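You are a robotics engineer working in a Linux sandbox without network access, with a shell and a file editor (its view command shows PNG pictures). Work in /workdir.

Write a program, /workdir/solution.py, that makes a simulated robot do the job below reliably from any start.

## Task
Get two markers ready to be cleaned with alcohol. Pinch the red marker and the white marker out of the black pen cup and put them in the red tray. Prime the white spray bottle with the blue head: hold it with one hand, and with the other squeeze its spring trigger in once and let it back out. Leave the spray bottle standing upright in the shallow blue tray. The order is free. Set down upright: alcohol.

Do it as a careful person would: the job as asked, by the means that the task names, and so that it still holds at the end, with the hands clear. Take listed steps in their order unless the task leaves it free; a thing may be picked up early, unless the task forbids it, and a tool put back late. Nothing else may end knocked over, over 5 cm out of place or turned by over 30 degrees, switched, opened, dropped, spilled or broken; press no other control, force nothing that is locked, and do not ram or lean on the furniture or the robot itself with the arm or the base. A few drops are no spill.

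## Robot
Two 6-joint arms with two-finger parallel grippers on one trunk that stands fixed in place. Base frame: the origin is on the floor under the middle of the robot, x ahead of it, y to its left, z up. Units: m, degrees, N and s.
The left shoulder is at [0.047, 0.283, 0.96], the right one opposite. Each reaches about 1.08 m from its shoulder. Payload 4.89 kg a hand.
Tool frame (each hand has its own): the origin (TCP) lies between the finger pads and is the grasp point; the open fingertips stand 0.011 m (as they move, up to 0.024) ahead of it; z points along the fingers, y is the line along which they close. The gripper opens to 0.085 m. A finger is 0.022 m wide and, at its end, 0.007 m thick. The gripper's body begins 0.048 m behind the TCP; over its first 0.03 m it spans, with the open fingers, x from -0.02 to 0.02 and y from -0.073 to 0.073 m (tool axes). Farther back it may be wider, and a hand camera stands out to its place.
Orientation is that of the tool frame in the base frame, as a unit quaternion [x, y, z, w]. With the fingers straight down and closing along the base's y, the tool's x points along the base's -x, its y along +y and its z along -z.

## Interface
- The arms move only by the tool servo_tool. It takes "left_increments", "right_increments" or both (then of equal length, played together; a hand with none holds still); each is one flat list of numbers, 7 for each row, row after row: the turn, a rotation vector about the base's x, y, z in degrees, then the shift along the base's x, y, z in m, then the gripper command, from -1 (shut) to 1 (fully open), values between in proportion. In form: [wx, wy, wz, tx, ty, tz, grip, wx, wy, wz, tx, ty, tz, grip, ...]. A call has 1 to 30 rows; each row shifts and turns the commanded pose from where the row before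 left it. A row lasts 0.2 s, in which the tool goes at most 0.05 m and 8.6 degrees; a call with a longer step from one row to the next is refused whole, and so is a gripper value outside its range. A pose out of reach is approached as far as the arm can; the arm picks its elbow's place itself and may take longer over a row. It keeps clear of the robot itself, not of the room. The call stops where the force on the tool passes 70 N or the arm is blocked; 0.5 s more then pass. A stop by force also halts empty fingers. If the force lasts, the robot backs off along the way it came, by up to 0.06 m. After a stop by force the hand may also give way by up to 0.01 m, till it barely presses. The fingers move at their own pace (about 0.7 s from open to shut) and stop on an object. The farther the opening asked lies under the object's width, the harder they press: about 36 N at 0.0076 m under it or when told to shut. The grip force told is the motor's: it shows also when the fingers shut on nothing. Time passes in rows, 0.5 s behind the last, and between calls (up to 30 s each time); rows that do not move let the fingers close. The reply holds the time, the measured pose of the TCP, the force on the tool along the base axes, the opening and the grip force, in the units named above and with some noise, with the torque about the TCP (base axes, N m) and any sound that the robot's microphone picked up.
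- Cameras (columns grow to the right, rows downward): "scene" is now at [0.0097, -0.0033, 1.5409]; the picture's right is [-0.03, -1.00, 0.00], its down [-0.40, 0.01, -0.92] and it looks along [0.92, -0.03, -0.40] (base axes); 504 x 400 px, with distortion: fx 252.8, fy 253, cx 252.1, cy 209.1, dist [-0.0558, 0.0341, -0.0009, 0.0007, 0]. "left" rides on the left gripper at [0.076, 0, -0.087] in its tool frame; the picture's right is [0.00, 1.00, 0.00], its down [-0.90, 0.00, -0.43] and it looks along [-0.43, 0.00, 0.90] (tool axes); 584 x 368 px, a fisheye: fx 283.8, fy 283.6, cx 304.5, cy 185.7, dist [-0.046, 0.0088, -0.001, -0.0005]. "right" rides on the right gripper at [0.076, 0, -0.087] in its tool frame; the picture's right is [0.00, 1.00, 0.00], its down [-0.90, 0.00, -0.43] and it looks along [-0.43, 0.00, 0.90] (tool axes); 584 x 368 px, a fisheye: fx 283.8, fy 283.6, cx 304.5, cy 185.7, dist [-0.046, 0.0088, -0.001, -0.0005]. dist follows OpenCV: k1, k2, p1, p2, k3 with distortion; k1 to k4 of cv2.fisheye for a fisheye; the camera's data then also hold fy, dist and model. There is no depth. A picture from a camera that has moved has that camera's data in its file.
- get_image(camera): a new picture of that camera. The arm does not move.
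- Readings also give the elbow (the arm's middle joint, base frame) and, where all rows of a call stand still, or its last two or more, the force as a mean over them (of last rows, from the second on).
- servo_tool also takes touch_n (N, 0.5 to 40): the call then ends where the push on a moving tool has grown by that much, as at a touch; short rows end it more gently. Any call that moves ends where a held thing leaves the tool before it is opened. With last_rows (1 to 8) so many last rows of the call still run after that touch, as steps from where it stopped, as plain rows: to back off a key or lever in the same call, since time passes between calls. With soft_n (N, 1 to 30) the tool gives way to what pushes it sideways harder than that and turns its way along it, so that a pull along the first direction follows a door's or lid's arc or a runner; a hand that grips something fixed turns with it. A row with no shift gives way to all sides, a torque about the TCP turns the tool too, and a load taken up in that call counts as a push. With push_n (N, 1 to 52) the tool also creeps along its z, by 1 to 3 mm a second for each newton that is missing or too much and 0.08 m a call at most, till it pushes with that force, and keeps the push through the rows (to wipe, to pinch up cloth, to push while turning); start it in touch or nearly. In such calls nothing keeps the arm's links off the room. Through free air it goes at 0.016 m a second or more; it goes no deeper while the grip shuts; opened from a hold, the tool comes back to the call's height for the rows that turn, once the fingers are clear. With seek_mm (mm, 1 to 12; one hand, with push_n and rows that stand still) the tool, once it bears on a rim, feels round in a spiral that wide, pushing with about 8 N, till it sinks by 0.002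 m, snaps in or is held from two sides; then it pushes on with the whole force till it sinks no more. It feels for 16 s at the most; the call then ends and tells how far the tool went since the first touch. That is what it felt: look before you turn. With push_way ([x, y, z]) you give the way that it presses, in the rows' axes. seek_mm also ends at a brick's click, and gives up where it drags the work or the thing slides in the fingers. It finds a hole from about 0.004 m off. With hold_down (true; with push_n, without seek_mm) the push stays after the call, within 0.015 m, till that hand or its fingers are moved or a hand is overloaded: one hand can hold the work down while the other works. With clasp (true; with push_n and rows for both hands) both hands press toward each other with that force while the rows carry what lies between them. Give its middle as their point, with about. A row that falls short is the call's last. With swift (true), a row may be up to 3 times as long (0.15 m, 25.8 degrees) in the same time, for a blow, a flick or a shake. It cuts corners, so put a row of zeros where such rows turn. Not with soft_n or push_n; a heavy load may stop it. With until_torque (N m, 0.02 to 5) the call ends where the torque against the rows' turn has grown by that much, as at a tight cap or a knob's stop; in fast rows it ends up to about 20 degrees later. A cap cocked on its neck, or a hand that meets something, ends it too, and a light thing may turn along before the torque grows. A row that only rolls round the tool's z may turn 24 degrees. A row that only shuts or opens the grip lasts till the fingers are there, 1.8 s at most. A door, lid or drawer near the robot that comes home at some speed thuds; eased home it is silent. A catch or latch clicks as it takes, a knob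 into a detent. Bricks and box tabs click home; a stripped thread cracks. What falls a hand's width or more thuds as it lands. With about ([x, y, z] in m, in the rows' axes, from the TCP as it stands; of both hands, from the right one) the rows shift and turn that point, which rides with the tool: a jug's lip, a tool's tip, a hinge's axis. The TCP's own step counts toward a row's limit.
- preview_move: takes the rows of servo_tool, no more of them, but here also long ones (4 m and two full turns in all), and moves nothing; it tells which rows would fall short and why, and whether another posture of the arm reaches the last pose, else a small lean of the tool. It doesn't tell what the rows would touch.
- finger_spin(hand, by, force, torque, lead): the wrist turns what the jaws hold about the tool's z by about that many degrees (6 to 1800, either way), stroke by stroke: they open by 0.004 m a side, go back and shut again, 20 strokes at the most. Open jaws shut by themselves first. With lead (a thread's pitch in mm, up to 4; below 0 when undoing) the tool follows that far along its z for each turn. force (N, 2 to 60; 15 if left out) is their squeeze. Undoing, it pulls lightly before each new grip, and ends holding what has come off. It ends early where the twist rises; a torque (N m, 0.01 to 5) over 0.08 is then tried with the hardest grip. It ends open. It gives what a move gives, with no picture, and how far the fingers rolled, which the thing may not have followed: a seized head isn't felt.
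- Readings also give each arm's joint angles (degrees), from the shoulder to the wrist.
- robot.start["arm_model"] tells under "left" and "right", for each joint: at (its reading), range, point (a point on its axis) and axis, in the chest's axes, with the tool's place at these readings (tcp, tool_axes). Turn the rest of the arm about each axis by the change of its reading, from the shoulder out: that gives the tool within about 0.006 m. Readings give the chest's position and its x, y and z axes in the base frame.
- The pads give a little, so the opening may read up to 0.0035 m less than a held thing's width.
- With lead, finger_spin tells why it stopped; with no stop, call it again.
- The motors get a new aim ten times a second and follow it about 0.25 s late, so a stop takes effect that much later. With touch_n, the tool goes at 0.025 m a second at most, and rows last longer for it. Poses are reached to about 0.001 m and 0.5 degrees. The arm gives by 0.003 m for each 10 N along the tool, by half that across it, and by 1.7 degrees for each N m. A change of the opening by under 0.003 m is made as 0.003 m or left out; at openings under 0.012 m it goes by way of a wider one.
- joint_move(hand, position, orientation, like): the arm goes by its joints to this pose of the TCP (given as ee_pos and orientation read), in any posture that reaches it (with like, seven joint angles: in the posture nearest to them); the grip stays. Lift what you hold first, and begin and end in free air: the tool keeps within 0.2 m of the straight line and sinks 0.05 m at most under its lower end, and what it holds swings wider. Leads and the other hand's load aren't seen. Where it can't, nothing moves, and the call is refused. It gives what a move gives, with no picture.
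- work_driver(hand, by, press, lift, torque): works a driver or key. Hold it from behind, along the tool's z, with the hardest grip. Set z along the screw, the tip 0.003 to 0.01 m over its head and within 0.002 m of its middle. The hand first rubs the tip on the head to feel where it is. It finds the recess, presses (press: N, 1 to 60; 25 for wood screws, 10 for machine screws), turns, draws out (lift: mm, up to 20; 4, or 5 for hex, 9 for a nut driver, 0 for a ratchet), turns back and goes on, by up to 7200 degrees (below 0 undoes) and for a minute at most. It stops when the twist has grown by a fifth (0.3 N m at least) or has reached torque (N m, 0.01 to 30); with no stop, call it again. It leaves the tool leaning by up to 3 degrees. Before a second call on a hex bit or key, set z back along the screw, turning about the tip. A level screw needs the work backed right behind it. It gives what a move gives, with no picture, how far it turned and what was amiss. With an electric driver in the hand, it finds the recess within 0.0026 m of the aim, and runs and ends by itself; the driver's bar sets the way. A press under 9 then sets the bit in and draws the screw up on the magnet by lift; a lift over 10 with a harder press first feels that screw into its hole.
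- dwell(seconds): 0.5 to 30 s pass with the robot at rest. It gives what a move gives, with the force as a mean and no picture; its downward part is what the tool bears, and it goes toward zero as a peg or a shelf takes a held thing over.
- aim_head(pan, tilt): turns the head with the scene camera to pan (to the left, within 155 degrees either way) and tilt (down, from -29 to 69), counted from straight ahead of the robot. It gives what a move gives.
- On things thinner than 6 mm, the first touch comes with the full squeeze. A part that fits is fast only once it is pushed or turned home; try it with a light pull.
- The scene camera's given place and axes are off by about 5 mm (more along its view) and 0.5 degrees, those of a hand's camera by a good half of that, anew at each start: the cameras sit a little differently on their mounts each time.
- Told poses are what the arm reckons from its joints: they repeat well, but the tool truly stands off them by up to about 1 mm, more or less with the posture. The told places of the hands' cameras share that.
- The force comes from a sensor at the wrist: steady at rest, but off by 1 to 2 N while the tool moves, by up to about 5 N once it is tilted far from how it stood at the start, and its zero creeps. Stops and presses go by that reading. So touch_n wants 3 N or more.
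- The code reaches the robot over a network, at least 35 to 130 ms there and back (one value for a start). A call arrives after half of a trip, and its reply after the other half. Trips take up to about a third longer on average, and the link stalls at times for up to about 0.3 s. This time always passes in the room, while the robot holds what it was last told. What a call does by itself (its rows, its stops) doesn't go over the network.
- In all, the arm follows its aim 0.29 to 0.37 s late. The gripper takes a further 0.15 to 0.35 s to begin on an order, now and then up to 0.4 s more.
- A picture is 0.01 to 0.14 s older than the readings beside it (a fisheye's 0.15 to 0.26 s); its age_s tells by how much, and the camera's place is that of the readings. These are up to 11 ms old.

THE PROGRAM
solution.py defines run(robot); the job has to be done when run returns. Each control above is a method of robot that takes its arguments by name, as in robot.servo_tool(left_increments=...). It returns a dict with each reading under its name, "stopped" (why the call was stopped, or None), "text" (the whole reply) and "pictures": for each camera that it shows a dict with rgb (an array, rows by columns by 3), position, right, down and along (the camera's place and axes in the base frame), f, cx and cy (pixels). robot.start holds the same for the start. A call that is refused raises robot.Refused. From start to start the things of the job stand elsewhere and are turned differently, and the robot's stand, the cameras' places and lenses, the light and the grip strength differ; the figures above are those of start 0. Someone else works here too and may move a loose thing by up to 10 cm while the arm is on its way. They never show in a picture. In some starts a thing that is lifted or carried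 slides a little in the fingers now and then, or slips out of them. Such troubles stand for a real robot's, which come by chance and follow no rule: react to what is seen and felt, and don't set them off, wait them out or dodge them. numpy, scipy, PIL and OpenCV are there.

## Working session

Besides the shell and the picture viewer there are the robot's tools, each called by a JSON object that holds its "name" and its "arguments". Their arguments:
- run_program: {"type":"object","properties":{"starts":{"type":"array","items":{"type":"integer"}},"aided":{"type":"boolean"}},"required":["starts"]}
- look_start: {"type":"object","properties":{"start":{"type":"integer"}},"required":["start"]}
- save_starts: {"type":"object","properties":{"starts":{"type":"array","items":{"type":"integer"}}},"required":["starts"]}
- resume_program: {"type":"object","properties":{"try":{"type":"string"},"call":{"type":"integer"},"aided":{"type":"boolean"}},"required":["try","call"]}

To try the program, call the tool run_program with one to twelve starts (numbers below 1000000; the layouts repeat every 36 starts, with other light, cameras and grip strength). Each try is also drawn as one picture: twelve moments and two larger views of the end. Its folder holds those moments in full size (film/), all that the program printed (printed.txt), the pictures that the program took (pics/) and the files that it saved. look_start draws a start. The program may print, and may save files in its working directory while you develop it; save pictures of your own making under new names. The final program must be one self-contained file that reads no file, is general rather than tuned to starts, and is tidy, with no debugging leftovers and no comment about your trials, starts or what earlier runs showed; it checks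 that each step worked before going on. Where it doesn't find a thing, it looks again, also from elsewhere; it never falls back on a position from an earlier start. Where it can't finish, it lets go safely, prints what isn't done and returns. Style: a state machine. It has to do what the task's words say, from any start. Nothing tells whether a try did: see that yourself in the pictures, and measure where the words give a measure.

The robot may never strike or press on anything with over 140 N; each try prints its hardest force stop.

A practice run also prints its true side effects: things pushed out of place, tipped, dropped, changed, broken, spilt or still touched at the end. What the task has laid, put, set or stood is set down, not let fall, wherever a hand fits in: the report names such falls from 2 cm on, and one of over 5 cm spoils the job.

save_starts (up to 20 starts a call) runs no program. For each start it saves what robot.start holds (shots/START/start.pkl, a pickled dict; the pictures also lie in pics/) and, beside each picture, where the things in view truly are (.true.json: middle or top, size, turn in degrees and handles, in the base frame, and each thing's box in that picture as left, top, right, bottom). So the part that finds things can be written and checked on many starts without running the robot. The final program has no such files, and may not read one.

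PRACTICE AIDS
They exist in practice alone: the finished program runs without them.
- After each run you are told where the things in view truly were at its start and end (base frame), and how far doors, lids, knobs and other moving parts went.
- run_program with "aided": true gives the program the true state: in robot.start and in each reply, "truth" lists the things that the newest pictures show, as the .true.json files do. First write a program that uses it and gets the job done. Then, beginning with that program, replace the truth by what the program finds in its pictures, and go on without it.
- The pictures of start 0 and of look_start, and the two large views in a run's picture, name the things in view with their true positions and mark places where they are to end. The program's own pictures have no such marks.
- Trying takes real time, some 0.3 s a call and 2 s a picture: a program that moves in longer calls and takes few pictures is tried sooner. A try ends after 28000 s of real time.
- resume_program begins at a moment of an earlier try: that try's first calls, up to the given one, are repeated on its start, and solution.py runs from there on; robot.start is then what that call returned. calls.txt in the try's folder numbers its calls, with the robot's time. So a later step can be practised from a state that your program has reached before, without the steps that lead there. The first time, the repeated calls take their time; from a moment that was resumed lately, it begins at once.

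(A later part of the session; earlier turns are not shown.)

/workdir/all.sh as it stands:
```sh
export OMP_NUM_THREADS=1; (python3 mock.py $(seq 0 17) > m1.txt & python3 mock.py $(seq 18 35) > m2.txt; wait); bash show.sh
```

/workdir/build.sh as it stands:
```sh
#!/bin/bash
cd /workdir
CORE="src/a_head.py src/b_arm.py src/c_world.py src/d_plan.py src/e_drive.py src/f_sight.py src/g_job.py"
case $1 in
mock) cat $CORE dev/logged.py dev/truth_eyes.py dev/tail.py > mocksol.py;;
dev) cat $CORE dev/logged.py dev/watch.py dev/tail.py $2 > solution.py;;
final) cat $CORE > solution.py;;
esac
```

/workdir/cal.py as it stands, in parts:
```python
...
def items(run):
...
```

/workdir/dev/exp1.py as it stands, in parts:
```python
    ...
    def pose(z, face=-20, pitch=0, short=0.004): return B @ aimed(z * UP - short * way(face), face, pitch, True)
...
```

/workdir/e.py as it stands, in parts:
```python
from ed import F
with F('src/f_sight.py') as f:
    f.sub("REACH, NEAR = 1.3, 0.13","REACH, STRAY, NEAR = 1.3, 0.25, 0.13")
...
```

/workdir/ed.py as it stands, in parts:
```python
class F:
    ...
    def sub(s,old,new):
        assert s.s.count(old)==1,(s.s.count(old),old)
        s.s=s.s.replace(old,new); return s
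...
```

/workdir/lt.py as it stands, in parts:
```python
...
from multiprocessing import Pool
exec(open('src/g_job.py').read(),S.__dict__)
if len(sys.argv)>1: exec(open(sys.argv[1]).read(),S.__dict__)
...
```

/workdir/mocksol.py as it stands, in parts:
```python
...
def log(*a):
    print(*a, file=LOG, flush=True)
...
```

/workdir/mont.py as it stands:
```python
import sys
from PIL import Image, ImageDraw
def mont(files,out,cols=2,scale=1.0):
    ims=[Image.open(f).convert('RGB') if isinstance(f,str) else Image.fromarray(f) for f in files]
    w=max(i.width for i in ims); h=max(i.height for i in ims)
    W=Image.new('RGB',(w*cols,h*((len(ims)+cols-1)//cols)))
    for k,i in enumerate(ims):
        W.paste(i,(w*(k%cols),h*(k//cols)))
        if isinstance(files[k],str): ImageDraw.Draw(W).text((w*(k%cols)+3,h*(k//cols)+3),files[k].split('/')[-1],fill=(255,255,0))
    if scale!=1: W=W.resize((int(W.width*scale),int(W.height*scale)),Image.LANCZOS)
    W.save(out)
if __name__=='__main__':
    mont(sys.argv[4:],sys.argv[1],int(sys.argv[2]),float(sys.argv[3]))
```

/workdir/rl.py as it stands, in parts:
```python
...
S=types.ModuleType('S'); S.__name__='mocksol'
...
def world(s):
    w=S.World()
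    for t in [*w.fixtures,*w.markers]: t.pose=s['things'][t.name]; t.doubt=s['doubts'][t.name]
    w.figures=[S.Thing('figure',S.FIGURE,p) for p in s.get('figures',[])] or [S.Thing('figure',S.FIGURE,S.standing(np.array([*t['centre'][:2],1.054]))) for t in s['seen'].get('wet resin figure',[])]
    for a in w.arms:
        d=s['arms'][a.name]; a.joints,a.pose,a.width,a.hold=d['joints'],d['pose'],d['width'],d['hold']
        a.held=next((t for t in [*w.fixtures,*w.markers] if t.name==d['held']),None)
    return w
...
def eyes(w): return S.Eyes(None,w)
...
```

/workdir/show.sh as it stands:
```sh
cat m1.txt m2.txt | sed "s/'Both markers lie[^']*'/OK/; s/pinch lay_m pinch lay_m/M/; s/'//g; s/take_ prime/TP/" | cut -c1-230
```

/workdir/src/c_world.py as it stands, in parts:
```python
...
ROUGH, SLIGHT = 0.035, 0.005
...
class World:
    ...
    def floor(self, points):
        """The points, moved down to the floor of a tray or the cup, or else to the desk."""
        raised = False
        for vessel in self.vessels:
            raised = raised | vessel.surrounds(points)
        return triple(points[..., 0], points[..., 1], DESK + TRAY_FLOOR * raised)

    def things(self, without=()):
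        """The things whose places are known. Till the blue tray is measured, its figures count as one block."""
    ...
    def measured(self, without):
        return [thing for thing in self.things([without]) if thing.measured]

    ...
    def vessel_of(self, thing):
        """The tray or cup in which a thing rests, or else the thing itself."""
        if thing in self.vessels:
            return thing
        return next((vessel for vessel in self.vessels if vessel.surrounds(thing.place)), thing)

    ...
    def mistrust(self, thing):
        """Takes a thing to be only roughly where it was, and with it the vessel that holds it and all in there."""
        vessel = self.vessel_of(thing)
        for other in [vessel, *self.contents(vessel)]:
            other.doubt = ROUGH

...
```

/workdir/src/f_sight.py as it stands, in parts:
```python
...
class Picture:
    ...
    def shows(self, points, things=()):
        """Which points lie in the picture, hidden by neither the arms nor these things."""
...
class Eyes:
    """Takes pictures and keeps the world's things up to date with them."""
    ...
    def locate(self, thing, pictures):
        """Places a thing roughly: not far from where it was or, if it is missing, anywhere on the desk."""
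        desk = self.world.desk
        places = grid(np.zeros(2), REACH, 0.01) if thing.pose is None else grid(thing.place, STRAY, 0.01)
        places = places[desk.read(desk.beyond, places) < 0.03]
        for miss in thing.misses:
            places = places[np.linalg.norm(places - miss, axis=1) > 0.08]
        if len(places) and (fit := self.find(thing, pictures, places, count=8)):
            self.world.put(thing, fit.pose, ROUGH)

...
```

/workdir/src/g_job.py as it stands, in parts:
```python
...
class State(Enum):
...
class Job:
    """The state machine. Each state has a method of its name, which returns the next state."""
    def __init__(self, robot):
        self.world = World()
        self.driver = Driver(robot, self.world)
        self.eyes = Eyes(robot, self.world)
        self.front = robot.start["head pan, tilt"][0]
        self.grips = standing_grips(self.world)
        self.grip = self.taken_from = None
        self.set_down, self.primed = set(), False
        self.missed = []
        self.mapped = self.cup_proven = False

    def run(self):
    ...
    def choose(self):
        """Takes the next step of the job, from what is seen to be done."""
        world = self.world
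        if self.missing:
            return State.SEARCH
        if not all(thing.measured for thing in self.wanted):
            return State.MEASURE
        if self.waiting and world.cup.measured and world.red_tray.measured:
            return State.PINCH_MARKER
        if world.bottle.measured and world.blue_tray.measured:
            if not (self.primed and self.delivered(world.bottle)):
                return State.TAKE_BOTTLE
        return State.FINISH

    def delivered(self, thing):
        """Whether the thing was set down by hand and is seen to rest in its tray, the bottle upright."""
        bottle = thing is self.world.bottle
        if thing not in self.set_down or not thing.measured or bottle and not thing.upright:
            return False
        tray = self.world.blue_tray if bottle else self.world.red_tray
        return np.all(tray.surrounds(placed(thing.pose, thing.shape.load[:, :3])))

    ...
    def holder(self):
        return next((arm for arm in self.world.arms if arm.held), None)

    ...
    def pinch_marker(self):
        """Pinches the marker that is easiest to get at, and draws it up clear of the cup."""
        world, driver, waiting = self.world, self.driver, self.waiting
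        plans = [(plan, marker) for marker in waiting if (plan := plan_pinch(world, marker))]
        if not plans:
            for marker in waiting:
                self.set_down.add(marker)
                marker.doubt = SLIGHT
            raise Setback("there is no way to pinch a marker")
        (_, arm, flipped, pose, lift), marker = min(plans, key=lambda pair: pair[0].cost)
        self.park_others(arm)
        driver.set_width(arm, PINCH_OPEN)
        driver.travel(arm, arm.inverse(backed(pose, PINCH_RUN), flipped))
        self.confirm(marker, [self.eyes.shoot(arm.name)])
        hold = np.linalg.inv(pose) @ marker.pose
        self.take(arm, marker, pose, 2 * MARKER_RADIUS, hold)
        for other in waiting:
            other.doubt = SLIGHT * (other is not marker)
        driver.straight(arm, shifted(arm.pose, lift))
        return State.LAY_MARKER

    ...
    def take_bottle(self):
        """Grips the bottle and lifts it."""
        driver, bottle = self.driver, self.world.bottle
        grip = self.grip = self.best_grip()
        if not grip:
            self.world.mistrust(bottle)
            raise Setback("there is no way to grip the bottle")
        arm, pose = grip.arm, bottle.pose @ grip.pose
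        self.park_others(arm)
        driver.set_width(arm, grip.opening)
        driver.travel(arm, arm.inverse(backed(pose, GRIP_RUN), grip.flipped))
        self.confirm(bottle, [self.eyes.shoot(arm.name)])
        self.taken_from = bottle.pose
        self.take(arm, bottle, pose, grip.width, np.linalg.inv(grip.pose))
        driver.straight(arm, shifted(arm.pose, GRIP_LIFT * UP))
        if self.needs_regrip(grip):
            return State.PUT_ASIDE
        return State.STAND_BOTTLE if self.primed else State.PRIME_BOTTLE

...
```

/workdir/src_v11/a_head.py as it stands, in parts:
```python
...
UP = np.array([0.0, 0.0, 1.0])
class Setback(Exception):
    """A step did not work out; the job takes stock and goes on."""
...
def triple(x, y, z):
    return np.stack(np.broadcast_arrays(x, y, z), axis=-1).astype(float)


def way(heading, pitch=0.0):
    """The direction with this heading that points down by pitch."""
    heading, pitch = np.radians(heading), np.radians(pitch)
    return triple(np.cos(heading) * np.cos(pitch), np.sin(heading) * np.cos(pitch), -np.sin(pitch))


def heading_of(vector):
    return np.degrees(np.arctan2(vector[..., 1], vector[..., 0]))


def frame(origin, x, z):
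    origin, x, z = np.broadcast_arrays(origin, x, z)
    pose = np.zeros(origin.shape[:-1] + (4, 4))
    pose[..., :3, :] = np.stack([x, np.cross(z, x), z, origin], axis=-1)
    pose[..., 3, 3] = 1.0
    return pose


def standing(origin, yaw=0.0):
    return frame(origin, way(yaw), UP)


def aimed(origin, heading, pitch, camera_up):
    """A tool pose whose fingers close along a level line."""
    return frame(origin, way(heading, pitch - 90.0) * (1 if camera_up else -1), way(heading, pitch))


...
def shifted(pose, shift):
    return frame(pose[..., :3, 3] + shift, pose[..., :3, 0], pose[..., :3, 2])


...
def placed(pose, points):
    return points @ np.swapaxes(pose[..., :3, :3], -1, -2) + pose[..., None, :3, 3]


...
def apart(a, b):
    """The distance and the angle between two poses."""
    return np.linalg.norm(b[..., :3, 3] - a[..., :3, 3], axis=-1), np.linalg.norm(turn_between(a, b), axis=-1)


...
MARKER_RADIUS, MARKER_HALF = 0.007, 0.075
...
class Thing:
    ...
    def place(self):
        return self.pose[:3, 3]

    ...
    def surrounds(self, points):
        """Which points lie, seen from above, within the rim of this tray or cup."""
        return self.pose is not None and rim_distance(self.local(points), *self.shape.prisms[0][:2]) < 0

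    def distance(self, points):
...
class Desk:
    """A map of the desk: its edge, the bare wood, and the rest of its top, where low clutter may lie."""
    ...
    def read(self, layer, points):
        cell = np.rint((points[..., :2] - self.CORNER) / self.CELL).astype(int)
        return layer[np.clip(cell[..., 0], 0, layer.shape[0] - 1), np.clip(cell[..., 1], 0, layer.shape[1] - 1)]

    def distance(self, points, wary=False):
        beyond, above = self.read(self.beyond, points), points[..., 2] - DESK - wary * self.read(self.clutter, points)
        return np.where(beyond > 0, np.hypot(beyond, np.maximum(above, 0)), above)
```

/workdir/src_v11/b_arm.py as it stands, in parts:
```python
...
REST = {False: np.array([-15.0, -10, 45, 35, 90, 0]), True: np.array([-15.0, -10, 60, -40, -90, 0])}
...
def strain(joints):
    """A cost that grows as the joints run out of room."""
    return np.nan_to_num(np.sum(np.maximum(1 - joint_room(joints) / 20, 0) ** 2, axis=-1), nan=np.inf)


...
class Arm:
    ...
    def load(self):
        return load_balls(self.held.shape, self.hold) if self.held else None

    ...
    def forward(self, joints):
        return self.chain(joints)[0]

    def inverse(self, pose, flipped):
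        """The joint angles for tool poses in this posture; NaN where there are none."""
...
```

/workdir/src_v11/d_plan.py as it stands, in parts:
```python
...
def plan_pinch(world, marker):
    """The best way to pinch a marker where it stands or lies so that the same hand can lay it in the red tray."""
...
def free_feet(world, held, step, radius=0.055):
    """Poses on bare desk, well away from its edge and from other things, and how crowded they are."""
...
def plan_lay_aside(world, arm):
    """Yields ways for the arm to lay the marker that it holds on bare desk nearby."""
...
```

```bash
cd /workdir && cat > dev/lost.py <<'E'

_locate = Eyes.locate
def _false_cup(s, thing, pictures):
    _locate(s, thing, pictures)
    if thing is s.world.cup and not getattr(s, "fooled", False):
        s.fooled = True
        thing.misses, thing.pose = [thing.place.copy()], None
        _locate(s, thing, pictures)
        thing.misses = []
        log("FORCED false cup", None if thing.pose is None else thing.place.round(2))
Eyes.locate = _false_cup
_choose, _lay = Job.choose, Job.lay_marker
def _lose(s, marker, what):
    log("FORCED lost", marker.name, what, marker.place.round(2))
    marker.misses, marker.pose = [s.world.floor(marker.place + np.array([0.1, -0.3, 0]))], None
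    s.missed = []
    return State.SEARCH
def _chosen(s):
    state, w = _choose(s), s.world
    done = s.__dict__.setdefault("tests", set())
    if state in (State.PINCH_MARKER, State.TAKE_BOTTLE):
        for marker in w.markers:
            where = w.vessel_of(marker).name
            if marker.measured and (marker.name, where) not in done:
                done.add((marker.name, where))
                return _lose(s, marker, where)
    if state is State.TAKE_BOTTLE: raise SystemExit
    return state
def _laid(s):
    done = s.__dict__.setdefault("aside", set())
    if s.holder.held not in done:
        done.add(s.holder.held)
        return State.PUT_ASIDE
    return _lay(s)
Job.choose, Job.lay_marker = _chosen, _laid
_run = run
def run(robot):
    try: _run(robot)
    except SystemExit: pass
E
./build.sh mock; bash all.sh >/dev/null; bash show.sh | grep -c OK; ./build.sh dev dev/lost.py
```

```text
36
```

{"name": "run_program", "arguments": {"starts": [196,156,195,162], "aided": true}}

```text
start 196: the program ran to its end; ended at 999 s after 367 calls; force stops 0; side effects: none; picture: runs/056_start196/film.png
truly, at the start (base frame, m): alcohol sprayer middle [0.683, 0.094, 1.156], turned -23.0 degrees; alcohol sprayer trigger middle [0.656, 0.105, 1.217], turned to -0.0 degrees (shut 0.0, open 20.0); marker pen middle [0.824, 0.18, 1.129], turned 0.0 degrees; red tray middle [0.671, 0.449, 1.067], turned -78.0 degrees; marker pen middle [0.803, 0.192, 1.129], turned 0.0 degrees
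truly, at the end (base frame, m): alcohol sprayer middle [0.683, 0.094, 1.156], turned -23.0 degrees; alcohol sprayer trigger middle [0.656, 0.105, 1.217], turned to -0.0 degrees (shut 0.0, open 20.0); drip tray top [0.851, -0.426, 1.054], turned -31.0 degrees; marker pen middle [0.687, 0.449, 1.061], turned 14.0 degrees; red tray middle [0.671, 0.449, 1.067], turned -78.0 degrees; marker pen middle [0.891, -0.041, 1.057], turned 174.0 degrees
truly, parts that move: alcohol sprayer trigger turns from 0 (shut) to 20 (open) degrees: -0 at the start, -0 to -0 on the way, -0 at the end
PINCH_MARKER: there is no way to pinch a marker
PINCH_MARKER: there is no way to pinch a marker
PINCH_MARKER: there is no way to pinch a marker
PINCH_MARKER: there is no way to pinch a marker
PINCH_MARKER: there is no way to pinch a marker
PINCH_MARKER: there is no way to pinch a marker
PINCH_MARKER: there is no way to pinch a marker
PINCH_MARKER: there is no way to pinch a marker
PINCH_MARKER: there is no way to pinch a marker
PINCH_MARKER: there is no way to pinch a marker
PINCH_MARKER: there is no way to pinch a marker
PINCH_MARKER: there is no way to pinch a marker
PINCH_MARKER: there is no way to pinch a marker
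PINCH_MARKER: there is no way to pinch a marker
PINCH_MARKER: there is no way to pinch a marker
Not done: the white marker is not in the red tray; the spray bottle is not primed; the spray bottle does not stand in the blue tray.

start 156: the program ran to its end; ended at 859 s after 312 calls; force stops 0; side effects: none; picture: runs/056_start156/film.png
truly, at the start (base frame, m): alcohol sprayer middle [0.421, -0.461, 1.156], turned -88.0 degrees; alcohol sprayer trigger middle [0.42, -0.431, 1.217], turned to -0.0 degrees (shut 0.0, open 20.0); drip tray top [0.55, -0.824, 1.054], turned -92.0 degrees; marker pen middle [0.675, -0.42, 1.129], turned -45.0 degrees; red tray middle [0.95, -0.233, 1.067], turned -13.0 degrees; marker pen middle [0.668, -0.396, 1.129], turned -45.0 degrees; wet resin figure middle [0.553, -0.764, 1.08], turned 88.0 degrees; pen cup middle [0.665, -0.41, 1.097], turned -45.0 degrees; drip tray middle [0.55, -0.824, 1.062], turned -92.0 degrees; wet resin figure middle [0.549, -0.864, 1.08], turned 88.0 degrees
truly, at the end (base frame, m): alcohol sprayer middle [0.423, -0.462, 1.156], turned -91.0 degrees; drip tray top [0.55, -0.824, 1.054], turned -92.0 degrees; marker pen middle [0.959, -0.207, 1.061], turned 77.0 degrees; red tray middle [0.95, -0.233, 1.067], turned -13.0 degrees; marker pen middle [0.955, -0.253, 1.061], turned 103.0 degrees; pen cup middle [0.665, -0.41, 1.097], turned -45.0 degrees; tape roll middle [0.778, -0.565, 1.062], turned -45.0 degrees; marker pen middle [0.831, -0.583, 1.057], turned -45.0 degrees
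truly, parts that move: alcohol sprayer trigger turns from 0 (shut) to 20 (open) degrees: -0 at the start, -0 to -0 on the way, -0 at the end
MEASURE: what looked like the pen cup holds no marker
MEASURE: the white marker is not where it should be
PINCH_MARKER: the red marker is not where it was

start 195: the program ran to its end; ended at 738 s after 272 calls; force stops 0; side effects: none; picture: runs/056_start195/film.png
truly, at the start (base frame, m): alcohol sprayer middle [0.755, -0.086, 1.156], turned 56.0 degrees; alcohol sprayer trigger middle [0.738, -0.11, 1.217], turned to -0.0 degrees (shut 0.0, open 20.0); drip tray top [0.907, -0.286, 1.054], turned -12.0 degrees; marker pen middle [0.774, 0.18, 1.129], turned 0.0 degrees; red tray middle [0.688, 0.432, 1.067], turned 87.0 degrees; marker pen middle [0.753, 0.192, 1.129], turned 0.0 degrees; pen cup middle [0.76, 0.18, 1.097], turned 0.0 degrees
truly, at the end (base frame, m): alcohol sprayer middle [0.755, -0.086, 1.156], turned 56.0 degrees; alcohol sprayer trigger middle [0.738, -0.11, 1.217], turned to -0.0 degrees (shut 0.0, open 20.0); drip tray top [0.907, -0.286, 1.054], turned -12.0 degrees; marker pen middle [0.669, 0.436, 1.061], turned 177.0 degrees; red tray middle [0.688, 0.432, 1.067], turned 88.0 degrees; marker pen middle [0.714, 0.431, 1.061], turned -3.0 degrees; pen cup middle [0.762, 0.179, 1.097], turned 0.0 degrees
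truly, parts that move: alcohol sprayer trigger turns from 0 (shut) to 20 (open) degrees: -0 at the start, -0 to -0 on the way, -0 at the end

start 162: the program ran to its end; ended at 946 s after 329 calls; force stops 0; side effects: none; picture: runs/056_start162/film.png
truly, at the start (base frame, m): alcohol sprayer middle [0.724, -0.047, 1.156], turned -177.0 degrees; drip tray top [0.646, -0.238, 1.054], turned -24.0 degrees; marker pen middle [0.774, 0.13, 1.129], turned 0.0 degrees; red tray middle [0.709, 0.357, 1.067], turned 109.0 degrees; marker pen middle [0.753, 0.142, 1.129], turned 0.0 degrees; wet resin figure middle [0.591, -0.214, 1.08], turned 156.0 degrees; drip tray middle [0.646, -0.238, 1.062], turned -24.0 degrees; wet resin figure middle [0.683, -0.254, 1.08], turned 156.0 degrees
truly, at the end (base frame, m): alcohol sprayer middle [0.724, -0.047, 1.156], turned -177.0 degrees; alcohol sprayer trigger middle [0.754, -0.045, 1.217], turned to -0.0 degrees (shut 0.0, open 20.0); drip tray top [0.646, -0.238, 1.054], turned -24.0 degrees; marker pen middle [0.721, 0.359, 1.061], turned -161.0 degrees; red tray middle [0.709, 0.357, 1.067], turned 109.0 degrees; marker pen middle [0.675, 0.347, 1.061], turned 19.0 degrees; pen cup middle [0.76, 0.13, 1.097], turned 0.0 degrees; tape roll middle [0.95, 0.1, 1.062], turned 0.0 degrees
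truly, parts that move: alcohol sprayer trigger turns from 0 (shut) to 20 (open) degrees: -0 at the start, -0 to -0 on the way, -0 at the end
MEASURE: the white marker is not where it should be
MEASURE: the red marker is not where it should be
MEASURE: the red marker is not where it should be
MEASURE: the red marker is not where it should be
```

```bash
cd /workdir && for s in 196 156 195 162; do echo "--- $s"; grep -h "FORCED\|SETBACK\|\* locate .*marker\|\* locate pen\|\* measure pen" runs/056_start$s/log.txt | sed 's/z\[.*\] y[-0-9]*//' | uniq | cut -c1-120 | head -34; done
```

```text
--- 196
  * locate pen cup [0.803, 0.187, 1.05]  0.63/0.71 
  * locate pen cup [0.867, 0.207, 1.05]  0.33/0.94 
FORCED false cup [0.87 0.21 1.05]
  * measure pen cup [0.809, 0.179, 1.05]  0.70/0.92 ERR [-1, -1, 0] off 1
  * measure pen cup [0.809, 0.179, 1.05]  0.68/0.97 ERR [-1, -1, 0] off 2
FORCED lost white marker pen cup [0.8  0.19 1.13]
  * locate white marker [0.802, 0.19, 1.129]  0.82/0.60 ERR [-1, -2, 0] off 2
FORCED lost red marker pen cup [0.82 0.18 1.13]
  * locate red marker [0.824, 0.178, 1.129]  0.77/0.59 ERR [0, -2, 0] off 2
FORCED lost white marker white marker [ 0.89 -0.04  1.06]
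  * locate white marker [0.89, -0.038, 1.057]  0.58/1.00 ERR [-1, 3, 0] off 4
FORCED lost red marker red marker [0.95 0.46 1.06]
  * locate red marker [0.95, 0.454, 1.057]  0.68/0.41 ERR [-2, -2, 0] off 3
FORCED lost red marker red tray [0.69 0.45 1.06]
  * locate red marker none
  * locate red marker [0.69, 0.449, 1.061]  0.49/0.79 ERR [3, 0, 0] off 3
SETBACK there is no way to pinch a marker
--- 156
  * locate pen cup [0.68, -0.407, 1.05]  0.66/1.00 ERR [15, 3, 0] off 15
  * locate pen cup [0.636, -1.139, 1.05]  0.46/0.67 ERR [-29, -729, 0] off 730
FORCED false cup [ 0.64 -1.14  1.05]
  * measure pen cup [0.63, -1.165, 1.05]  0.46/1.00 ERR [-35, -755, 0] off 755
SETBACK what looked like the pen cup holds no marker
  * locate pen cup [0.68, -0.407, 1.05]  0.66/1.00 ERR [15, 3, 0] off 15
  * measure pen cup [0.664, -0.409, 1.05]  0.63/1.00 ERR [-1, 1, 0] off 2
FORCED lost white marker pen cup [ 0.67 -0.4   1.13]
  * locate white marker [0.663, -0.395, 1.129]  0.88/0.42 ERR [-5, 1, 0] off 5
FORCED lost red marker pen cup [ 0.67 -0.42  1.13]
  * locate red marker [0.675, -0.42, 1.129]  0.85/0.45 ERR [0, 0, 0] off 0
SETBACK the white marker is not where it should be
  * locate white marker [0.758, -0.321, 1.057]  0.81/0.90 ERR [-1, -3, 0] off 3
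FORCED lost white marker white marker [ 0.76 -0.32  1.06]
  * locate white marker [0.757, -0.319, 1.057]  0.74/0.86 ERR [-2, -1, 0] off 2
FORCED lost red marker red marker [ 0.61 -0.26  1.06]
  * locate red marker [0.607, -0.255, 1.057]  0.77/0.74 ERR [-2, 1, 0] off 2
SETBACK the red marker is not where it was
FORCED lost red marker red tray [ 0.96 -0.21  1.06]
  * locate red marker [0.962, -0.208, 1.061]  0.47/0.67 ERR [3, -1, 0] off 3
FORCED lost white marker red tray [ 0.95 -0.25  1.06]
  * locate white marker [0.955, -0.253, 1.061]  0.92/0.61 ERR [0, 0, 0] off 0
--- 195
  * locate pen cup [0.756, 0.169, 1.05]  0.65/1.00 ERR [-4, -11, 0] off 12
  * locate pen cup [0.818, 0.184, 1.05]  0.37/1.00 ERR [58, 4, 0] off 58
FORCED false cup [0.82 0.18 1.05]
  * measure pen cup [0.759, 0.179, 1.05]  0.65/0.93 ERR [-1, -1, 0] off 1
FORCED lost white marker pen cup [0.75 0.19 1.13]
  * locate white marker [0.75, 0.192, 1.129]  0.70/0.60 ERR [-3, 0, 0] off 3
FORCED lost red marker pen cup [0.77 0.18 1.13]
  * locate red marker [0.772, 0.18, 1.129]  0.73/0.60 ERR [-2, 0, 0] off 2
FORCED lost white marker white marker [0.6  0.1  1.06]
  * locate white marker [0.601, 0.098, 1.057]  0.62/0.67 ERR [-4, 2, 0] off 4
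FORCED lost red marker red marker [0.95 0.43 1.06]
  * locate red marker [0.951, 0.429, 1.057]  0.79/0.33 ERR [-4, 1, 0] off 4
FORCED lost white marker red tray [0.71 0.43 1.06]
  * locate white marker [0.713, 0.432, 1.061]  0.94/0.40 ERR [-1, 1, 0] off 1
FORCED lost red marker red tray [0.67 0.44 1.06]
  * locate red marker none
  * locate red marker [0.737, 0.422, 1.085]  0.42/0.71 ERR [23, -9, 24] off 34
--- 162
  * locate pen cup [0.76, 0.14, 1.05]  0.56/1.00 
  * locate pen cup [0.832, 0.155, 1.05]  0.33/1.00 
FORCED false cup [0.83 0.15 1.05]
  * measure pen cup [0.758, 0.129, 1.05]  0.66/0.84 ERR [-2, -1, 0] off 2
  * measure pen cup [0.759, 0.129, 1.05]  0.68/1.00 ERR [-1, -1, 0] off 1
FORCED lost white marker pen cup [0.75 0.14 1.13]
  * locate white marker [0.772, 0.6, 1.057]  0.65/0.21 ERR [19, 458, -72] off 464
SETBACK the white marker is not where it should be
  * locate white marker [0.75, 0.148, 1.129]  0.46/0.17 ERR [-3, 6, 0] off 6
FORCED lost red marker pen cup [0.77 0.13 1.13]
  * locate red marker [0.802, 0.611, 1.057]  0.79/0.31 ERR [49, 469, -72] off 477
SETBACK the red marker is not where it should be
  * locate red marker [1.053, 0.584, 1.057]  0.58/0.20 ERR [53, 459, 0] off 462
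SETBACK the red marker is not where it should be
  * locate red marker [0.803, 0.653, 1.057]  0.78/0.24 ERR [50, 511, -72] off 518
SETBACK the red marker is not where it should be
FORCED lost white marker white marker [0.59 0.18 1.06]
  * locate white marker [0.591, 0.179, 1.057]  0.67/0.51 ERR [-3, 2, 0] off 3
FORCED lost red marker red marker [ 0.88 -0.04  1.06]
  * locate red marker [0.878, -0.037, 1.057]  0.68/0.85 ERR [-3, 1, 0] off 3
FORCED lost white marker red tray [0.67 0.34 1.06]
  * locate white marker [0.673, 0.35, 1.061]  0.71/0.36 ERR [-2, 3, 0] off 3
FORCED lost red marker red tray [0.72 0.36 1.06]
  * locate red marker [0.718, 0.363, 1.061]  0.50/0.59 ERR [-3, 4, 0] off 5
```

```bash
cd /workdir && sed -n 47,136p src/d_plan.py; ls runs/056_start196 | grep state | tail -2
```

```text
PINCH_OPEN, PINCH_RELEASE, PINCH_RUN = 0.040, 0.023, 0.07
LAY_HOVER = 0.055

Pinch = namedtuple("Pinch", "cost arm flipped pose lift")
Lay = namedtuple("Lay", "cost pose")


def lowest_pad(poses, *widths):
    """The height of the fingertips' lowest point in these tool poses, at any of these openings."""
    pads = np.vstack([hand_balls(width)[:PAD_BALLS] for width in widths])
    return np.min(placed(poses, pads[:, :3])[..., 2] - pads[:, 3], axis=1)


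def plan_lay(world, arm, flipped, marker, hold, site):
    """The best tool pose in which the marker, held like this, lies flat in the red tray or on a site of its size."""
    end, skew, across, bank = combinations([0, 180], np.arange(-36, 37, 12.0), np.arange(-0.033, 0.034, 0.0055),
                                           np.arange(-30, 31, 15.0))
    axis = way(end + skew)
    middle = across[:, None] * way(skew + 90)
    inside = -np.maximum(*(rim_distance(middle + sign * MARKER_HALF * axis, RED_HALF, TRAY_CORNER) for sign in (-1, 1)))
    inside -= TRAY_WALL + MARKER_RADIUS
    facing = hold[:3, :3].T @ [0, 0, -1.0]
    upward = np.cos(np.radians(bank))[:, None] * UP + np.sin(np.radians(bank))[:, None] * np.cross(axis, UP)
    poses = site @ frame(middle, upward, axis) @ standing(np.zeros(3), -heading_of(facing)) @ np.linalg.inv(hold)
    load = load_balls(marker.shape, hold)
    marker_low = placed(poses, load[:, :3])[..., 2].min(axis=1) - MARKER_RADIUS
    drop = np.maximum(marker_low - lowest_pad(poses, 2 * MARKER_RADIUS, PINCH_RELEASE) + 0.001, 0)
    poses = shifted(poses, (world.floor(site[:3, 3])[2] + drop - marker_low)[:, None] * UP)
    joints = arm.inverse(poses, flipped)
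    cost = strain(joints) + strain(arm.inverse(shifted(poses, LAY_HOVER * UP), flipped))
    cost += 2 * shortfall(inside, 0.012) + 40 * drop + np.abs(bank) / 40 + np.abs(skew) / 40 + world.whim(len(end))
    if not any(world.red_tray.surrounds(other.place) for other in world.things([marker]) if other in world.markers):
        cost += 4 * shortfall(np.abs(across), 0.016)
    cost += 5 * (drop > 0.017)
    cost[(inside < 0.002) | (drop > 0.04)] = np.inf
    keep = np.argsort(cost)[:min(200, np.isfinite(cost).sum())]
    raised = arm.inverse(shifted(poses[keep], 0.006 * UP), flipped)
    gap = world.clearance(arm, raised, PINCH_RELEASE, load, without=[marker])
    cost = np.where(gap > 0.002, cost[keep] + 3 * shortfall(gap, 0.008), np.inf)
    if not np.isfinite(cost).any():
        return None
    return Lay(cost.min(), poses[keep][cost.argmin()])


def plan_pinch(world, marker):
    """The best way to pinch a marker where it stands or lies so that the same hand can lay it in the red tray."""
    heading, pitch, along, depth, side = combinations(np.arange(0, 360, 7.5), [30, 45, 60, 75, 89],
                                                      [0.040, 0.054, 0, -0.040], [0.010, 0.004], [1, -1])
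    z, axis = way(heading, pitch), marker.pose[:3, 2]
    y = np.cross(z, axis)
    origin = marker.place + along[:, None] * axis - (fingertip(2 * MARKER_RADIUS) - depth)[:, None] * z
    poses = frame(origin, np.cross(unit(y) * side[:, None], z), z)
    rise = np.maximum(world.floor(origin)[:, 2] + 0.0015 - lowest_pad(poses, 2 * MARKER_RADIUS, PINCH_OPEN), 0)
    poses = shifted(poses, rise[:, None] * UP)
    cost = (0.010 - depth + rise) * 150 + np.abs(along) * 10 + np.abs(unit(y)[:, 2]) + world.whim(len(y))
    keep = (np.linalg.norm(y, axis=1) > 0.6) & (world.cup.distance(origin + 0.015 * z) > 0.008) & (rise < depth - 0.001)
    lift = 0.05 * UP
    if world.cup.surrounds(marker.place):
        keep &= origin[:, 2] > DESK + CUP_HEIGHT + 0.02
        lift = (DESK + CUP_HEIGHT + MARKER_SAG + 0.022 - marker.lowest) * UP
    poses, cost, options = poses[keep], cost[keep], []
    for arm, flipped in itertools.product(world.arms, (False, True)):
        joints = arm.inverse(poses, flipped)
        total = cost + strain(joints) + strain(arm.inverse(shifted(poses, lift), flipped)) + 0.3 * flipped
        total += np.linalg.norm(world.red_tray.place - arm.mount)
        joints[~np.isfinite(total)] = np.nan
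        gap = world.clearance(arm, joints, 2 * MARKER_RADIUS, without=[marker])
        joints[gap < 0.001] = np.nan
        gap = np.minimum(gap, world.clearance(arm, joints, PINCH_OPEN, without=[marker]))
        total += 3 * shortfall(gap, 0.007)
        options += [Pinch(total[i], arm, flipped, poses[i], lift) for i in np.flatnonzero(gap > 0.001)]
    best, lays = None, {}
    for option in sorted(options, key=lambda option: option.cost):
        if best and option.cost > best.cost - 0.3 or len(lays) > 120:
            break
        _, arm, flipped, pose, _ = option
        hold = np.linalg.inv(pose) @ marker.pose
        key = (arm.name, flipped, *np.rint(hold[:3, 2] * 12), *np.rint(hold[:3, 3] * 200))
        if key not in lays:
            lays[key] = plan_lay(world, arm, flipped, marker, hold, world.red_tray.pose)
        if not lays[key] or best and option.cost + lays[key].cost > best.cost:
            continue
        way_in = world.sweep(arm, flipped, backed(pose, PINCH_RUN), pose, width=PINCH_OPEN, without=[marker])
        way_out = world.sweep(arm, flipped, pose, shifted(pose, lift), width=2 * MARKER_RADIUS, without=[marker])
        if min(*way_in, *way_out) > 0.001:
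            best = option._replace(cost=option.cost + lays[key].cost)
    return best


# ---------------------------------------------------------------- plans for the bottle
state_364.pkl
state_366.pkl
```

```bash
cd /workdir && sed -n '/^def plan_lay_aside/,/^$/p' src/d_plan.py; cat > t.py <<'E'
from rl import *
r='056_start196'; s=state(r,366); w=world(s)
d=np.load(f'runs/{r}/desk.npz'); w.desk=S.Desk(d['top'],d['bare'])
m=w.markers[0]; print(m.pose[:3,3],m.pose[:3,2],[(t.name,t.doubt) for t in w.things()])
pl=S.plan_lay; calls=[]
def spy(w,arm,fl,*a):
    x=pl(w,arm,fl,*a); calls.append((arm.name,fl,x is not None)); return x
S.plan_lay=spy
import collections
print(S.plan_pinch(w,m)); print(collections.Counter(calls)); calls.clear()
w.bottle.pose=S.standing(w.blue_tray.place+0.004*S.UP)
p=S.plan_pinch(w,m); print(p and (p.cost,p.arm.name)); print(collections.Counter(calls))
E
python3 t.py
```

```text
def plan_lay_aside(world, arm):
    """Yields ways for the arm to lay the marker that it holds on bare desk nearby."""
    sites, crowding = free_feet(world, arm.held, 4, MARKER_HALF + 0.03)
    for site in sites[np.argsort(crowding + 3 * apart(arm.held.pose[None], sites)[0])[:400:7]]:
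        if lay := plan_lay(world, arm, arm.flipped, arm.held, arm.hold, site):
            yield lay

[ 0.891 -0.04   1.057] [0.098 0.995 0.   ] [('spray bottle', 0.0), ('red tray', 0.0), ('pen cup', 0.0), ('blue tray', 0.0), ('white marker', 0.005), ('red marker', 0.0), ('figure', 0.0), ('figure', 0.0)]
None
Counter({('right', False, False): 22})
None
Counter({('right', False, False): 18})
```

```bash
cd /workdir && python3 - <<'E'
from ed import F
with F('src/d_plan.py') as f:
    f.sub("LAY_HOVER = 0.055\n","LAY_HOVER, RELAY_COST = 0.055, 20.0\n")
    f.sub('''    """The best way to pinch a marker where it stands or lies so that the same hand can lay it in the red tray."""
''','''    """The best way to pinch a marker where it stands or lies; if it can be, so that it goes straight to the tray."""
''')
    f.sub('''        if not lays[key] or best and option.cost + lays[key].cost > best.cost:
            continue
''','''        whole = option.cost + (lays[key].cost if lays[key] else RELAY_COST)
        if best and whole >= best.cost:
            continue
''')
    f.sub("best = option._replace(cost=option.cost + lays[key].cost)","best = option._replace(cost=whole)")
    f.sub('''on bare desk nearby."""
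    sites, crowding = free_feet(world, arm.held, 4, MARKER_HALF + 0.03)
    for site in sites[np.argsort(crowding + 3 * apart(arm.held.pose[None], sites)[0])[:400:7]]:
''','''on bare desk, on the way to the red tray."""
    sites, crowding = free_feet(world, arm.held, 4, MARKER_HALF + 0.03)
    cost = crowding + 2 * apart(arm.held.pose[None], sites)[0]
    if world.red_tray.pose is not None:
        cost += 4 * apart(world.red_tray.pose[None], sites)[0]
    reached = np.isfinite(strain(arm.inverse(aimed(sites[:, :3, 3] + 0.02 * UP, heading_of(sites[:, :3, 3] - arm.mount),
                                                   45, arm.flipped), arm.flipped)))
    for site in sites[reached][np.argsort(cost[reached])[:400:7]]:
''')
with F('src/f_sight.py') as f:
    f.sub('''        for miss in thing.misses:
''','''        if pictures[0].fisheye:  # What only one close view shows is mostly a false lead.
            places = places[sum(picture.shows(places) for picture in pictures) > 1]
        for miss in thing.misses:
''')
with F('src/g_job.py') as f:
    f.sub("        self.mapped = self.cup_proven = False\n","        self.mapped = self.cup_proven = self.bottle_first = False\n")
    f.sub('''        if self.waiting and world.cup.measured and world.red_tray.measured:
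            return State.PINCH_MARKER
        if world.bottle.measured and world.blue_tray.measured:
            if not (self.primed and self.delivered(world.bottle)):
                return State.TAKE_BOTTLE
        return State.FINISH
''','''        markers_due = self.waiting and world.cup.measured and world.red_tray.measured
        if world.bottle.measured and world.blue_tray.measured and not (self.primed and self.delivered(world.bottle)):
            if self.bottle_first or not markers_due:
                return State.TAKE_BOTTLE
        return State.PINCH_MARKER if markers_due else State.FINISH
''')
    f.sub('''                marker.doubt = SLIGHT
            raise Setback("there is no way to pinch a marker")
''','''                marker.doubt = SLIGHT
            self.bottle_first = True
            raise Setback("there is no way to pinch a marker")
''')
    f.sub('''            self.world.mistrust(bottle)
            raise Setback("there is no way to grip the bottle")
''','''            self.world.mistrust(bottle)
            self.bottle_first = False
            raise Setback("there is no way to grip the bottle")
''')
E
grep -n "^def aimed" -A8 src/*.py; grep -n "^def strain" -A8 src/*.py; grep -n "def surrounds" -A8 src/a_head.py
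cat > t.py <<'E'
from rl import *
import itertools,time,collections
r='056_start196'; s=state(r,366); w=world(s)
d=np.load(f'runs/{r}/desk.npz'); w.desk=S.Desk(d['top'],d['bare'])
m=w.markers[0]
for a in w.arms: a.joints=S.REST[False].copy(); a.pose=a.forward(a.joints)
for step in range(4):
    t=time.time(); p=S.plan_pinch(w,m); print('at',m.place,p and (round(p.cost,1),p.arm.name,p.flipped),round(time.time()-t,1))
    if not p or p.cost<20: break
    a=p.arm; a.hold=np.linalg.inv(p.pose)@m.pose; a.held=m; a.pose=S.shifted(p.pose,p.lift); a.joints=a.inverse(a.pose,p.flipped); m.pose=a.pose@a.hold; a.width=0.014
    t=time.time(); L=list(itertools.islice(S.plan_lay_aside(w,a),4)); print('  aside',[ (l.pose@a.hold)[:2,3] for l in L],round(time.time()-t,1))
    if not L: break
    m.pose=L[0].pose@a.hold; a.held=None; a.joints=S.REST[False].copy(); a.pose=a.forward(a.joints); a.width=S.OPEN
E
python3 t.py
```

```text
src/a_head.py:64:def aimed(origin, heading, pitch, camera_up):
src/a_head.py-65-    """A tool pose whose fingers close along a level line."""
src/a_head.py-66-    return frame(origin, way(heading, pitch - 90.0) * (1 if camera_up else -1), way(heading, pitch))
src/a_head.py-67-
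src/a_head.py-68-
src/a_head.py-69-def twist(steps):
src/a_head.py-70-    """Poses for rows of a shift and a rotation vector."""
src/a_head.py-71-    axes = Rotation.from_rotvec(steps[..., 3:], degrees=True).as_matrix()
src/a_head.py-72-    return frame(steps[..., :3], axes[..., 0], axes[..., 2])
src/b_arm.py:47:def strain(joints):
src/b_arm.py-48-    """A cost that grows as the joints run out of room."""
src/b_arm.py-49-    return np.nan_to_num(np.sum(np.maximum(1 - joint_room(joints) / 20, 0) ** 2, axis=-1), nan=np.inf)
src/b_arm.py-50-
src/b_arm.py-51-
src/b_arm.py-52-class Cloud:
src/b_arm.py-53-    """An obstacle made of balls."""
src/b_arm.py-54-
src/b_arm.py-55-    def __init__(self, centres, radii):
241:    def surrounds(self, points):
242-        """Which points lie, seen from above, within the rim of this tray or cup."""
243-        return self.pose is not None and rim_distance(self.local(points), *self.shape.prisms[0][:2]) < 0
244-
245-    def distance(self, points):
246-        points = self.local(points)
247-        nearest = np.inf
248-        for prism in self.shape.prisms:
249-            side = rim_distance(points - [prism.x, 0, 0], prism.half, prism.corner)
at [ 0.891 -0.04   1.057] (np.float64(24.7), 'right', False) 0.2
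  aside [array([ 0.9 , -0.04]), array([ 0.9 , -0.04]), array([ 0.907, -0.049]), array([ 0.907, -0.049])] 0.1
at [ 0.9   -0.04   1.057] (np.float64(24.5), 'right', False) 0.2
  aside [array([ 0.871, -0.024]), array([ 0.893, -0.067]), array([ 0.9 , -0.04]), array([ 0.9 , -0.04])] 0.1
at [ 0.871 -0.024  1.057] (np.float64(24.5), 'right', False) 0.2
  aside [array([ 0.916, -0.056]), array([ 0.916, -0.056]), array([ 0.884, -0.069]), array([ 0.868, -0.031])] 0.1
at [ 0.916 -0.056  1.057] (np.float64(24.5), 'right', False) 0.2
  aside [array([ 0.898, -0.051]), array([ 0.868, -0.049]), array([ 0.911, -0.052]), array([ 0.881, -0.059])] 0.1
```

```bash
cd /workdir && cat > drop.py <<'E'
from rl import *
import collections,os
from multiprocessing import Pool
def one(r):
    fs=sorted(glob.glob(f'runs/{r}/state_*.pkl'))
    for f in fs:
        s=pickle.load(open(f,'rb'))
        if 'figures' in s and all(v is not None for v in s['things'].values()) and not any(s['doubts'].values()): break
    else: return None
    w=world(s); d=np.load(f'runs/{r}/desk.npz'); w.desk=S.Desk(d['top'],d['bare'])
    for a in w.arms: a.joints=S.REST[False].copy(); a.pose=a.forward(a.joints); a.held=None; a.width=S.OPEN
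    m=w.markers[0]; rng=np.random.default_rng(1); out=[]; e=eyes(w)
    while len(out)<30:
        t=rng.random(); p=w.cup.place*(1-t)+w.red_tray.place*t+np.append(rng.normal(0,0.08,2),0); h=rng.random()*180
        m.pose=S.frame(S.triple(p[0],p[1],S.DESK+0.007),S.UP,S.way(h))
        if any(v.surrounds(m.place) for v in w.vessels) or w.desk.read(w.desk.beyond,m.place)>-0.02: continue
        c=S.placed(m.pose,m.shape.load[:,:3])
        gap=min(np.min(o.distance(c)) for o in w.measured(m))-0.007
        if gap<0: continue
        p=S.plan_pinch(w,m); out.append(('none' if not p else 'relay' if p.cost>20 else 'direct',m.place[:2].round(2).tolist(),round(float(gap),3)))
    return r,out
if __name__=='__main__':
    seen={}
    for d in sorted(glob.glob('runs/*_start*/desk.npz')):
        r=d.split('/')[1]
        if 24<=int(r[:3])<52: seen[int(r.split('start')[1])%36]=r
    with Pool(2) as p: R=[x for x in p.map(one,list(seen.values())) if x]
    print(len(R),collections.Counter(x[0] for r,o in R for x in o))
    bad=[(r,x) for r,o in R for x in o if x[0]!='direct']
    for k in ('relay','none'): print(k,[(int(r.split('start')[1])%36,x[1],x[2]) for r,x in bad if x[0]==k][:26])
E
OMP_NUM_THREADS=1 OPENBLAS_NUM_THREADS=1 timeout 570 python3 drop.py
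```

```text
24 Counter({'direct': 665, 'none': 42, 'relay': 13})
relay [(19, [0.91, 0.09], 0.01), (31, [0.87, 0.09], 0.016), (33, [0.87, 0.09], 0.022), (33, [0.97, 0.04], 0.099), (12, [0.84, -0.31], 0.016), (12, [0.99, -0.08], 0.044), (30, [0.87, 0.1], 0.017), (0, [0.87, 0.1], 0.016), (1, [0.83, 0.0], 0.004), (1, [0.84, 0.0], 0.003), (1, [0.87, 0.04], 0.015), (1, [0.8, 0.01], 0.011), (16, [0.86, 0.15], 0.003)]
none [(18, [0.8, -0.0], 0.004), (18, [0.78, 0.01], 0.002), (18, [0.83, 0.04], 0.007), (18, [0.82, -0.02], 0.005), (19, [0.88, 0.05], 0.004), (19, [0.87, 0.06], 0.001), (19, [0.96, 0.25], 0.066), (19, [0.99, 0.45], 0.048), (20, [0.63, 0.5], 0.016), (21, [0.83, 0.02], 0.003), (21, [0.86, 0.06], 0.004), (23, [0.86, 0.04], 0.003), (23, [0.9, 0.09], 0.008), (23, [0.96, 0.31], 0.071), (24, [0.89, 0.12], 0.006), (24, [0.69, 0.21], 0.002), (24, [0.99, 0.16], 0.05), (25, [0.81, -0.02], 0.023), (26, [0.88, 0.0], 0.004), (26, [0.91, 0.05], 0.011), (26, [0.93, 0.3], 0.006), (26, [0.98, 0.22], 0.06), (26, [1.01, 0.41], 0.044), (26, [1.0, 0.06], 0.079), (31, [0.96, 0.24], 0.025), (31, [1.0, 0.43], 0.018)]
```

```bash
cd /workdir && python3 - <<'E'
s=open('drop.py').read()
s=s.replace("""p=S.plan_pinch(w,m); out.append(('none' if not p else 'relay' if p.cost>20 else 'direct',m.place[:2].round(2).tolist(),round(float(gap),3)))""",
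"""p=S.plan_pinch(w,m); out.append(('none' if not p else 'relay' if p.cost>20 else 'direct',m.place[:2].round(2).tolist(),round(float(gap),3),f,m.pose))""")
s=s.replace("    for k in ('relay','none'): print","    pickle.dump(bad,open('drop.pkl','wb'))\n    for k in (): print")
open('drop.py','w').write(s)
E
OMP_NUM_THREADS=1 OPENBLAS_NUM_THREADS=1 timeout 570 python3 drop.py
cat > drop2.py <<'E'
from rl import *
import collections,inspect,sys
from multiprocessing import Pool
src=open('src/d_plan.py').read(); src=src[src.index('def plan_pinch'):src.index('# ---------------------------------------------------------------- plans for the bottle')]
def variant(*subs):
    t=src
    for a,b in subs: assert a in t,a; t=t.replace(a,b)
    ns={}; exec(t,S.__dict__,ns); return ns['plan_pinch']
base=variant()
T=[("[30, 45, 60, 75, 89]","[15, 22, 30, 38, 45, 60, 75, 89]"),("[0.040, 0.054, 0, -0.040]","[0.040, 0.058, 0, -0.040, -0.058]")]
V={'pitch':variant(T[0]),'along':variant(T[1]),'table':variant(*T),'narrow':variant(("PINCH_OPEN","0.028")),'table+narrow':variant(*T,("PINCH_OPEN","0.028"))}
def skewed(f,angles):
    def g(w,m):
        best=f(w,m); pose=m.pose
        for a in angles:
            if best and best.cost<20: break
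            m.pose=S.shifted(S.standing(np.zeros(3),a)@S.shifted(pose,-pose[:3,3]),pose[:3,3]); p=f(w,m)
            if p and (not best or p.cost<best.cost): best=p
        m.pose=pose; return best
    return g
V['skew25']=skewed(base,(25,-25)); V['table+skew25']=skewed(V['table'],(25,-25)); V['all']=skewed(V['table+narrow'],(25,-25))
def one(item):
    r,x=item; w=world(pickle.load(open(x[3],'rb'))); d=np.load(f'runs/{r}/desk.npz'); w.desk=S.Desk(d['top'],d['bare'])
    for a in w.arms: a.joints=S.REST[False].copy(); a.pose=a.forward(a.joints); a.held=None; a.width=S.OPEN
    m=w.markers[0]; m.pose=x[4]; o={}
    k=lambda p:'none' if not p else 'relay' if p.cost>20 else 'direct'
    for n,f in V.items(): o[n]=k(f(w,m))
    w.bottle.pose=S.standing(w.blue_tray.place+0.004*S.UP); o['nobottle']=k(base(w,m)); o['nobottle+table+skew']=k(V['table+skew25'](w,m))
    return o
if __name__=='__main__':
    bad=pickle.load(open('drop.pkl','rb'))
    with Pool(2) as p: R=p.map(one,bad)
    for n in R[0]: print(n,dict(collections.Counter(o[n] for o in R)))
E
OMP_NUM_THREADS=1 OPENBLAS_NUM_THREADS=1 timeout 400 python3 drop2.py
```

```text
24 Counter({'direct': 665, 'none': 42, 'relay': 13})
pitch {'none': 39, 'relay': 14, 'direct': 2}
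along {'relay': 7, 'none': 30, 'direct': 18}
table {'relay': 8, 'none': 28, 'direct': 19}
narrow {'none': 37, 'relay': 12, 'direct': 6}
table+narrow {'relay': 5, 'none': 25, 'direct': 25}
skew25 {'relay': 4, 'none': 13, 'direct': 38}
table+skew25 {'direct': 46, 'none': 7, 'relay': 2}
all {'direct': 49, 'relay': 2, 'none': 4}
nobottle {'direct': 8, 'none': 35, 'relay': 12}
nobottle+table+skew {'direct': 50, 'relay': 3, 'none': 2}
```

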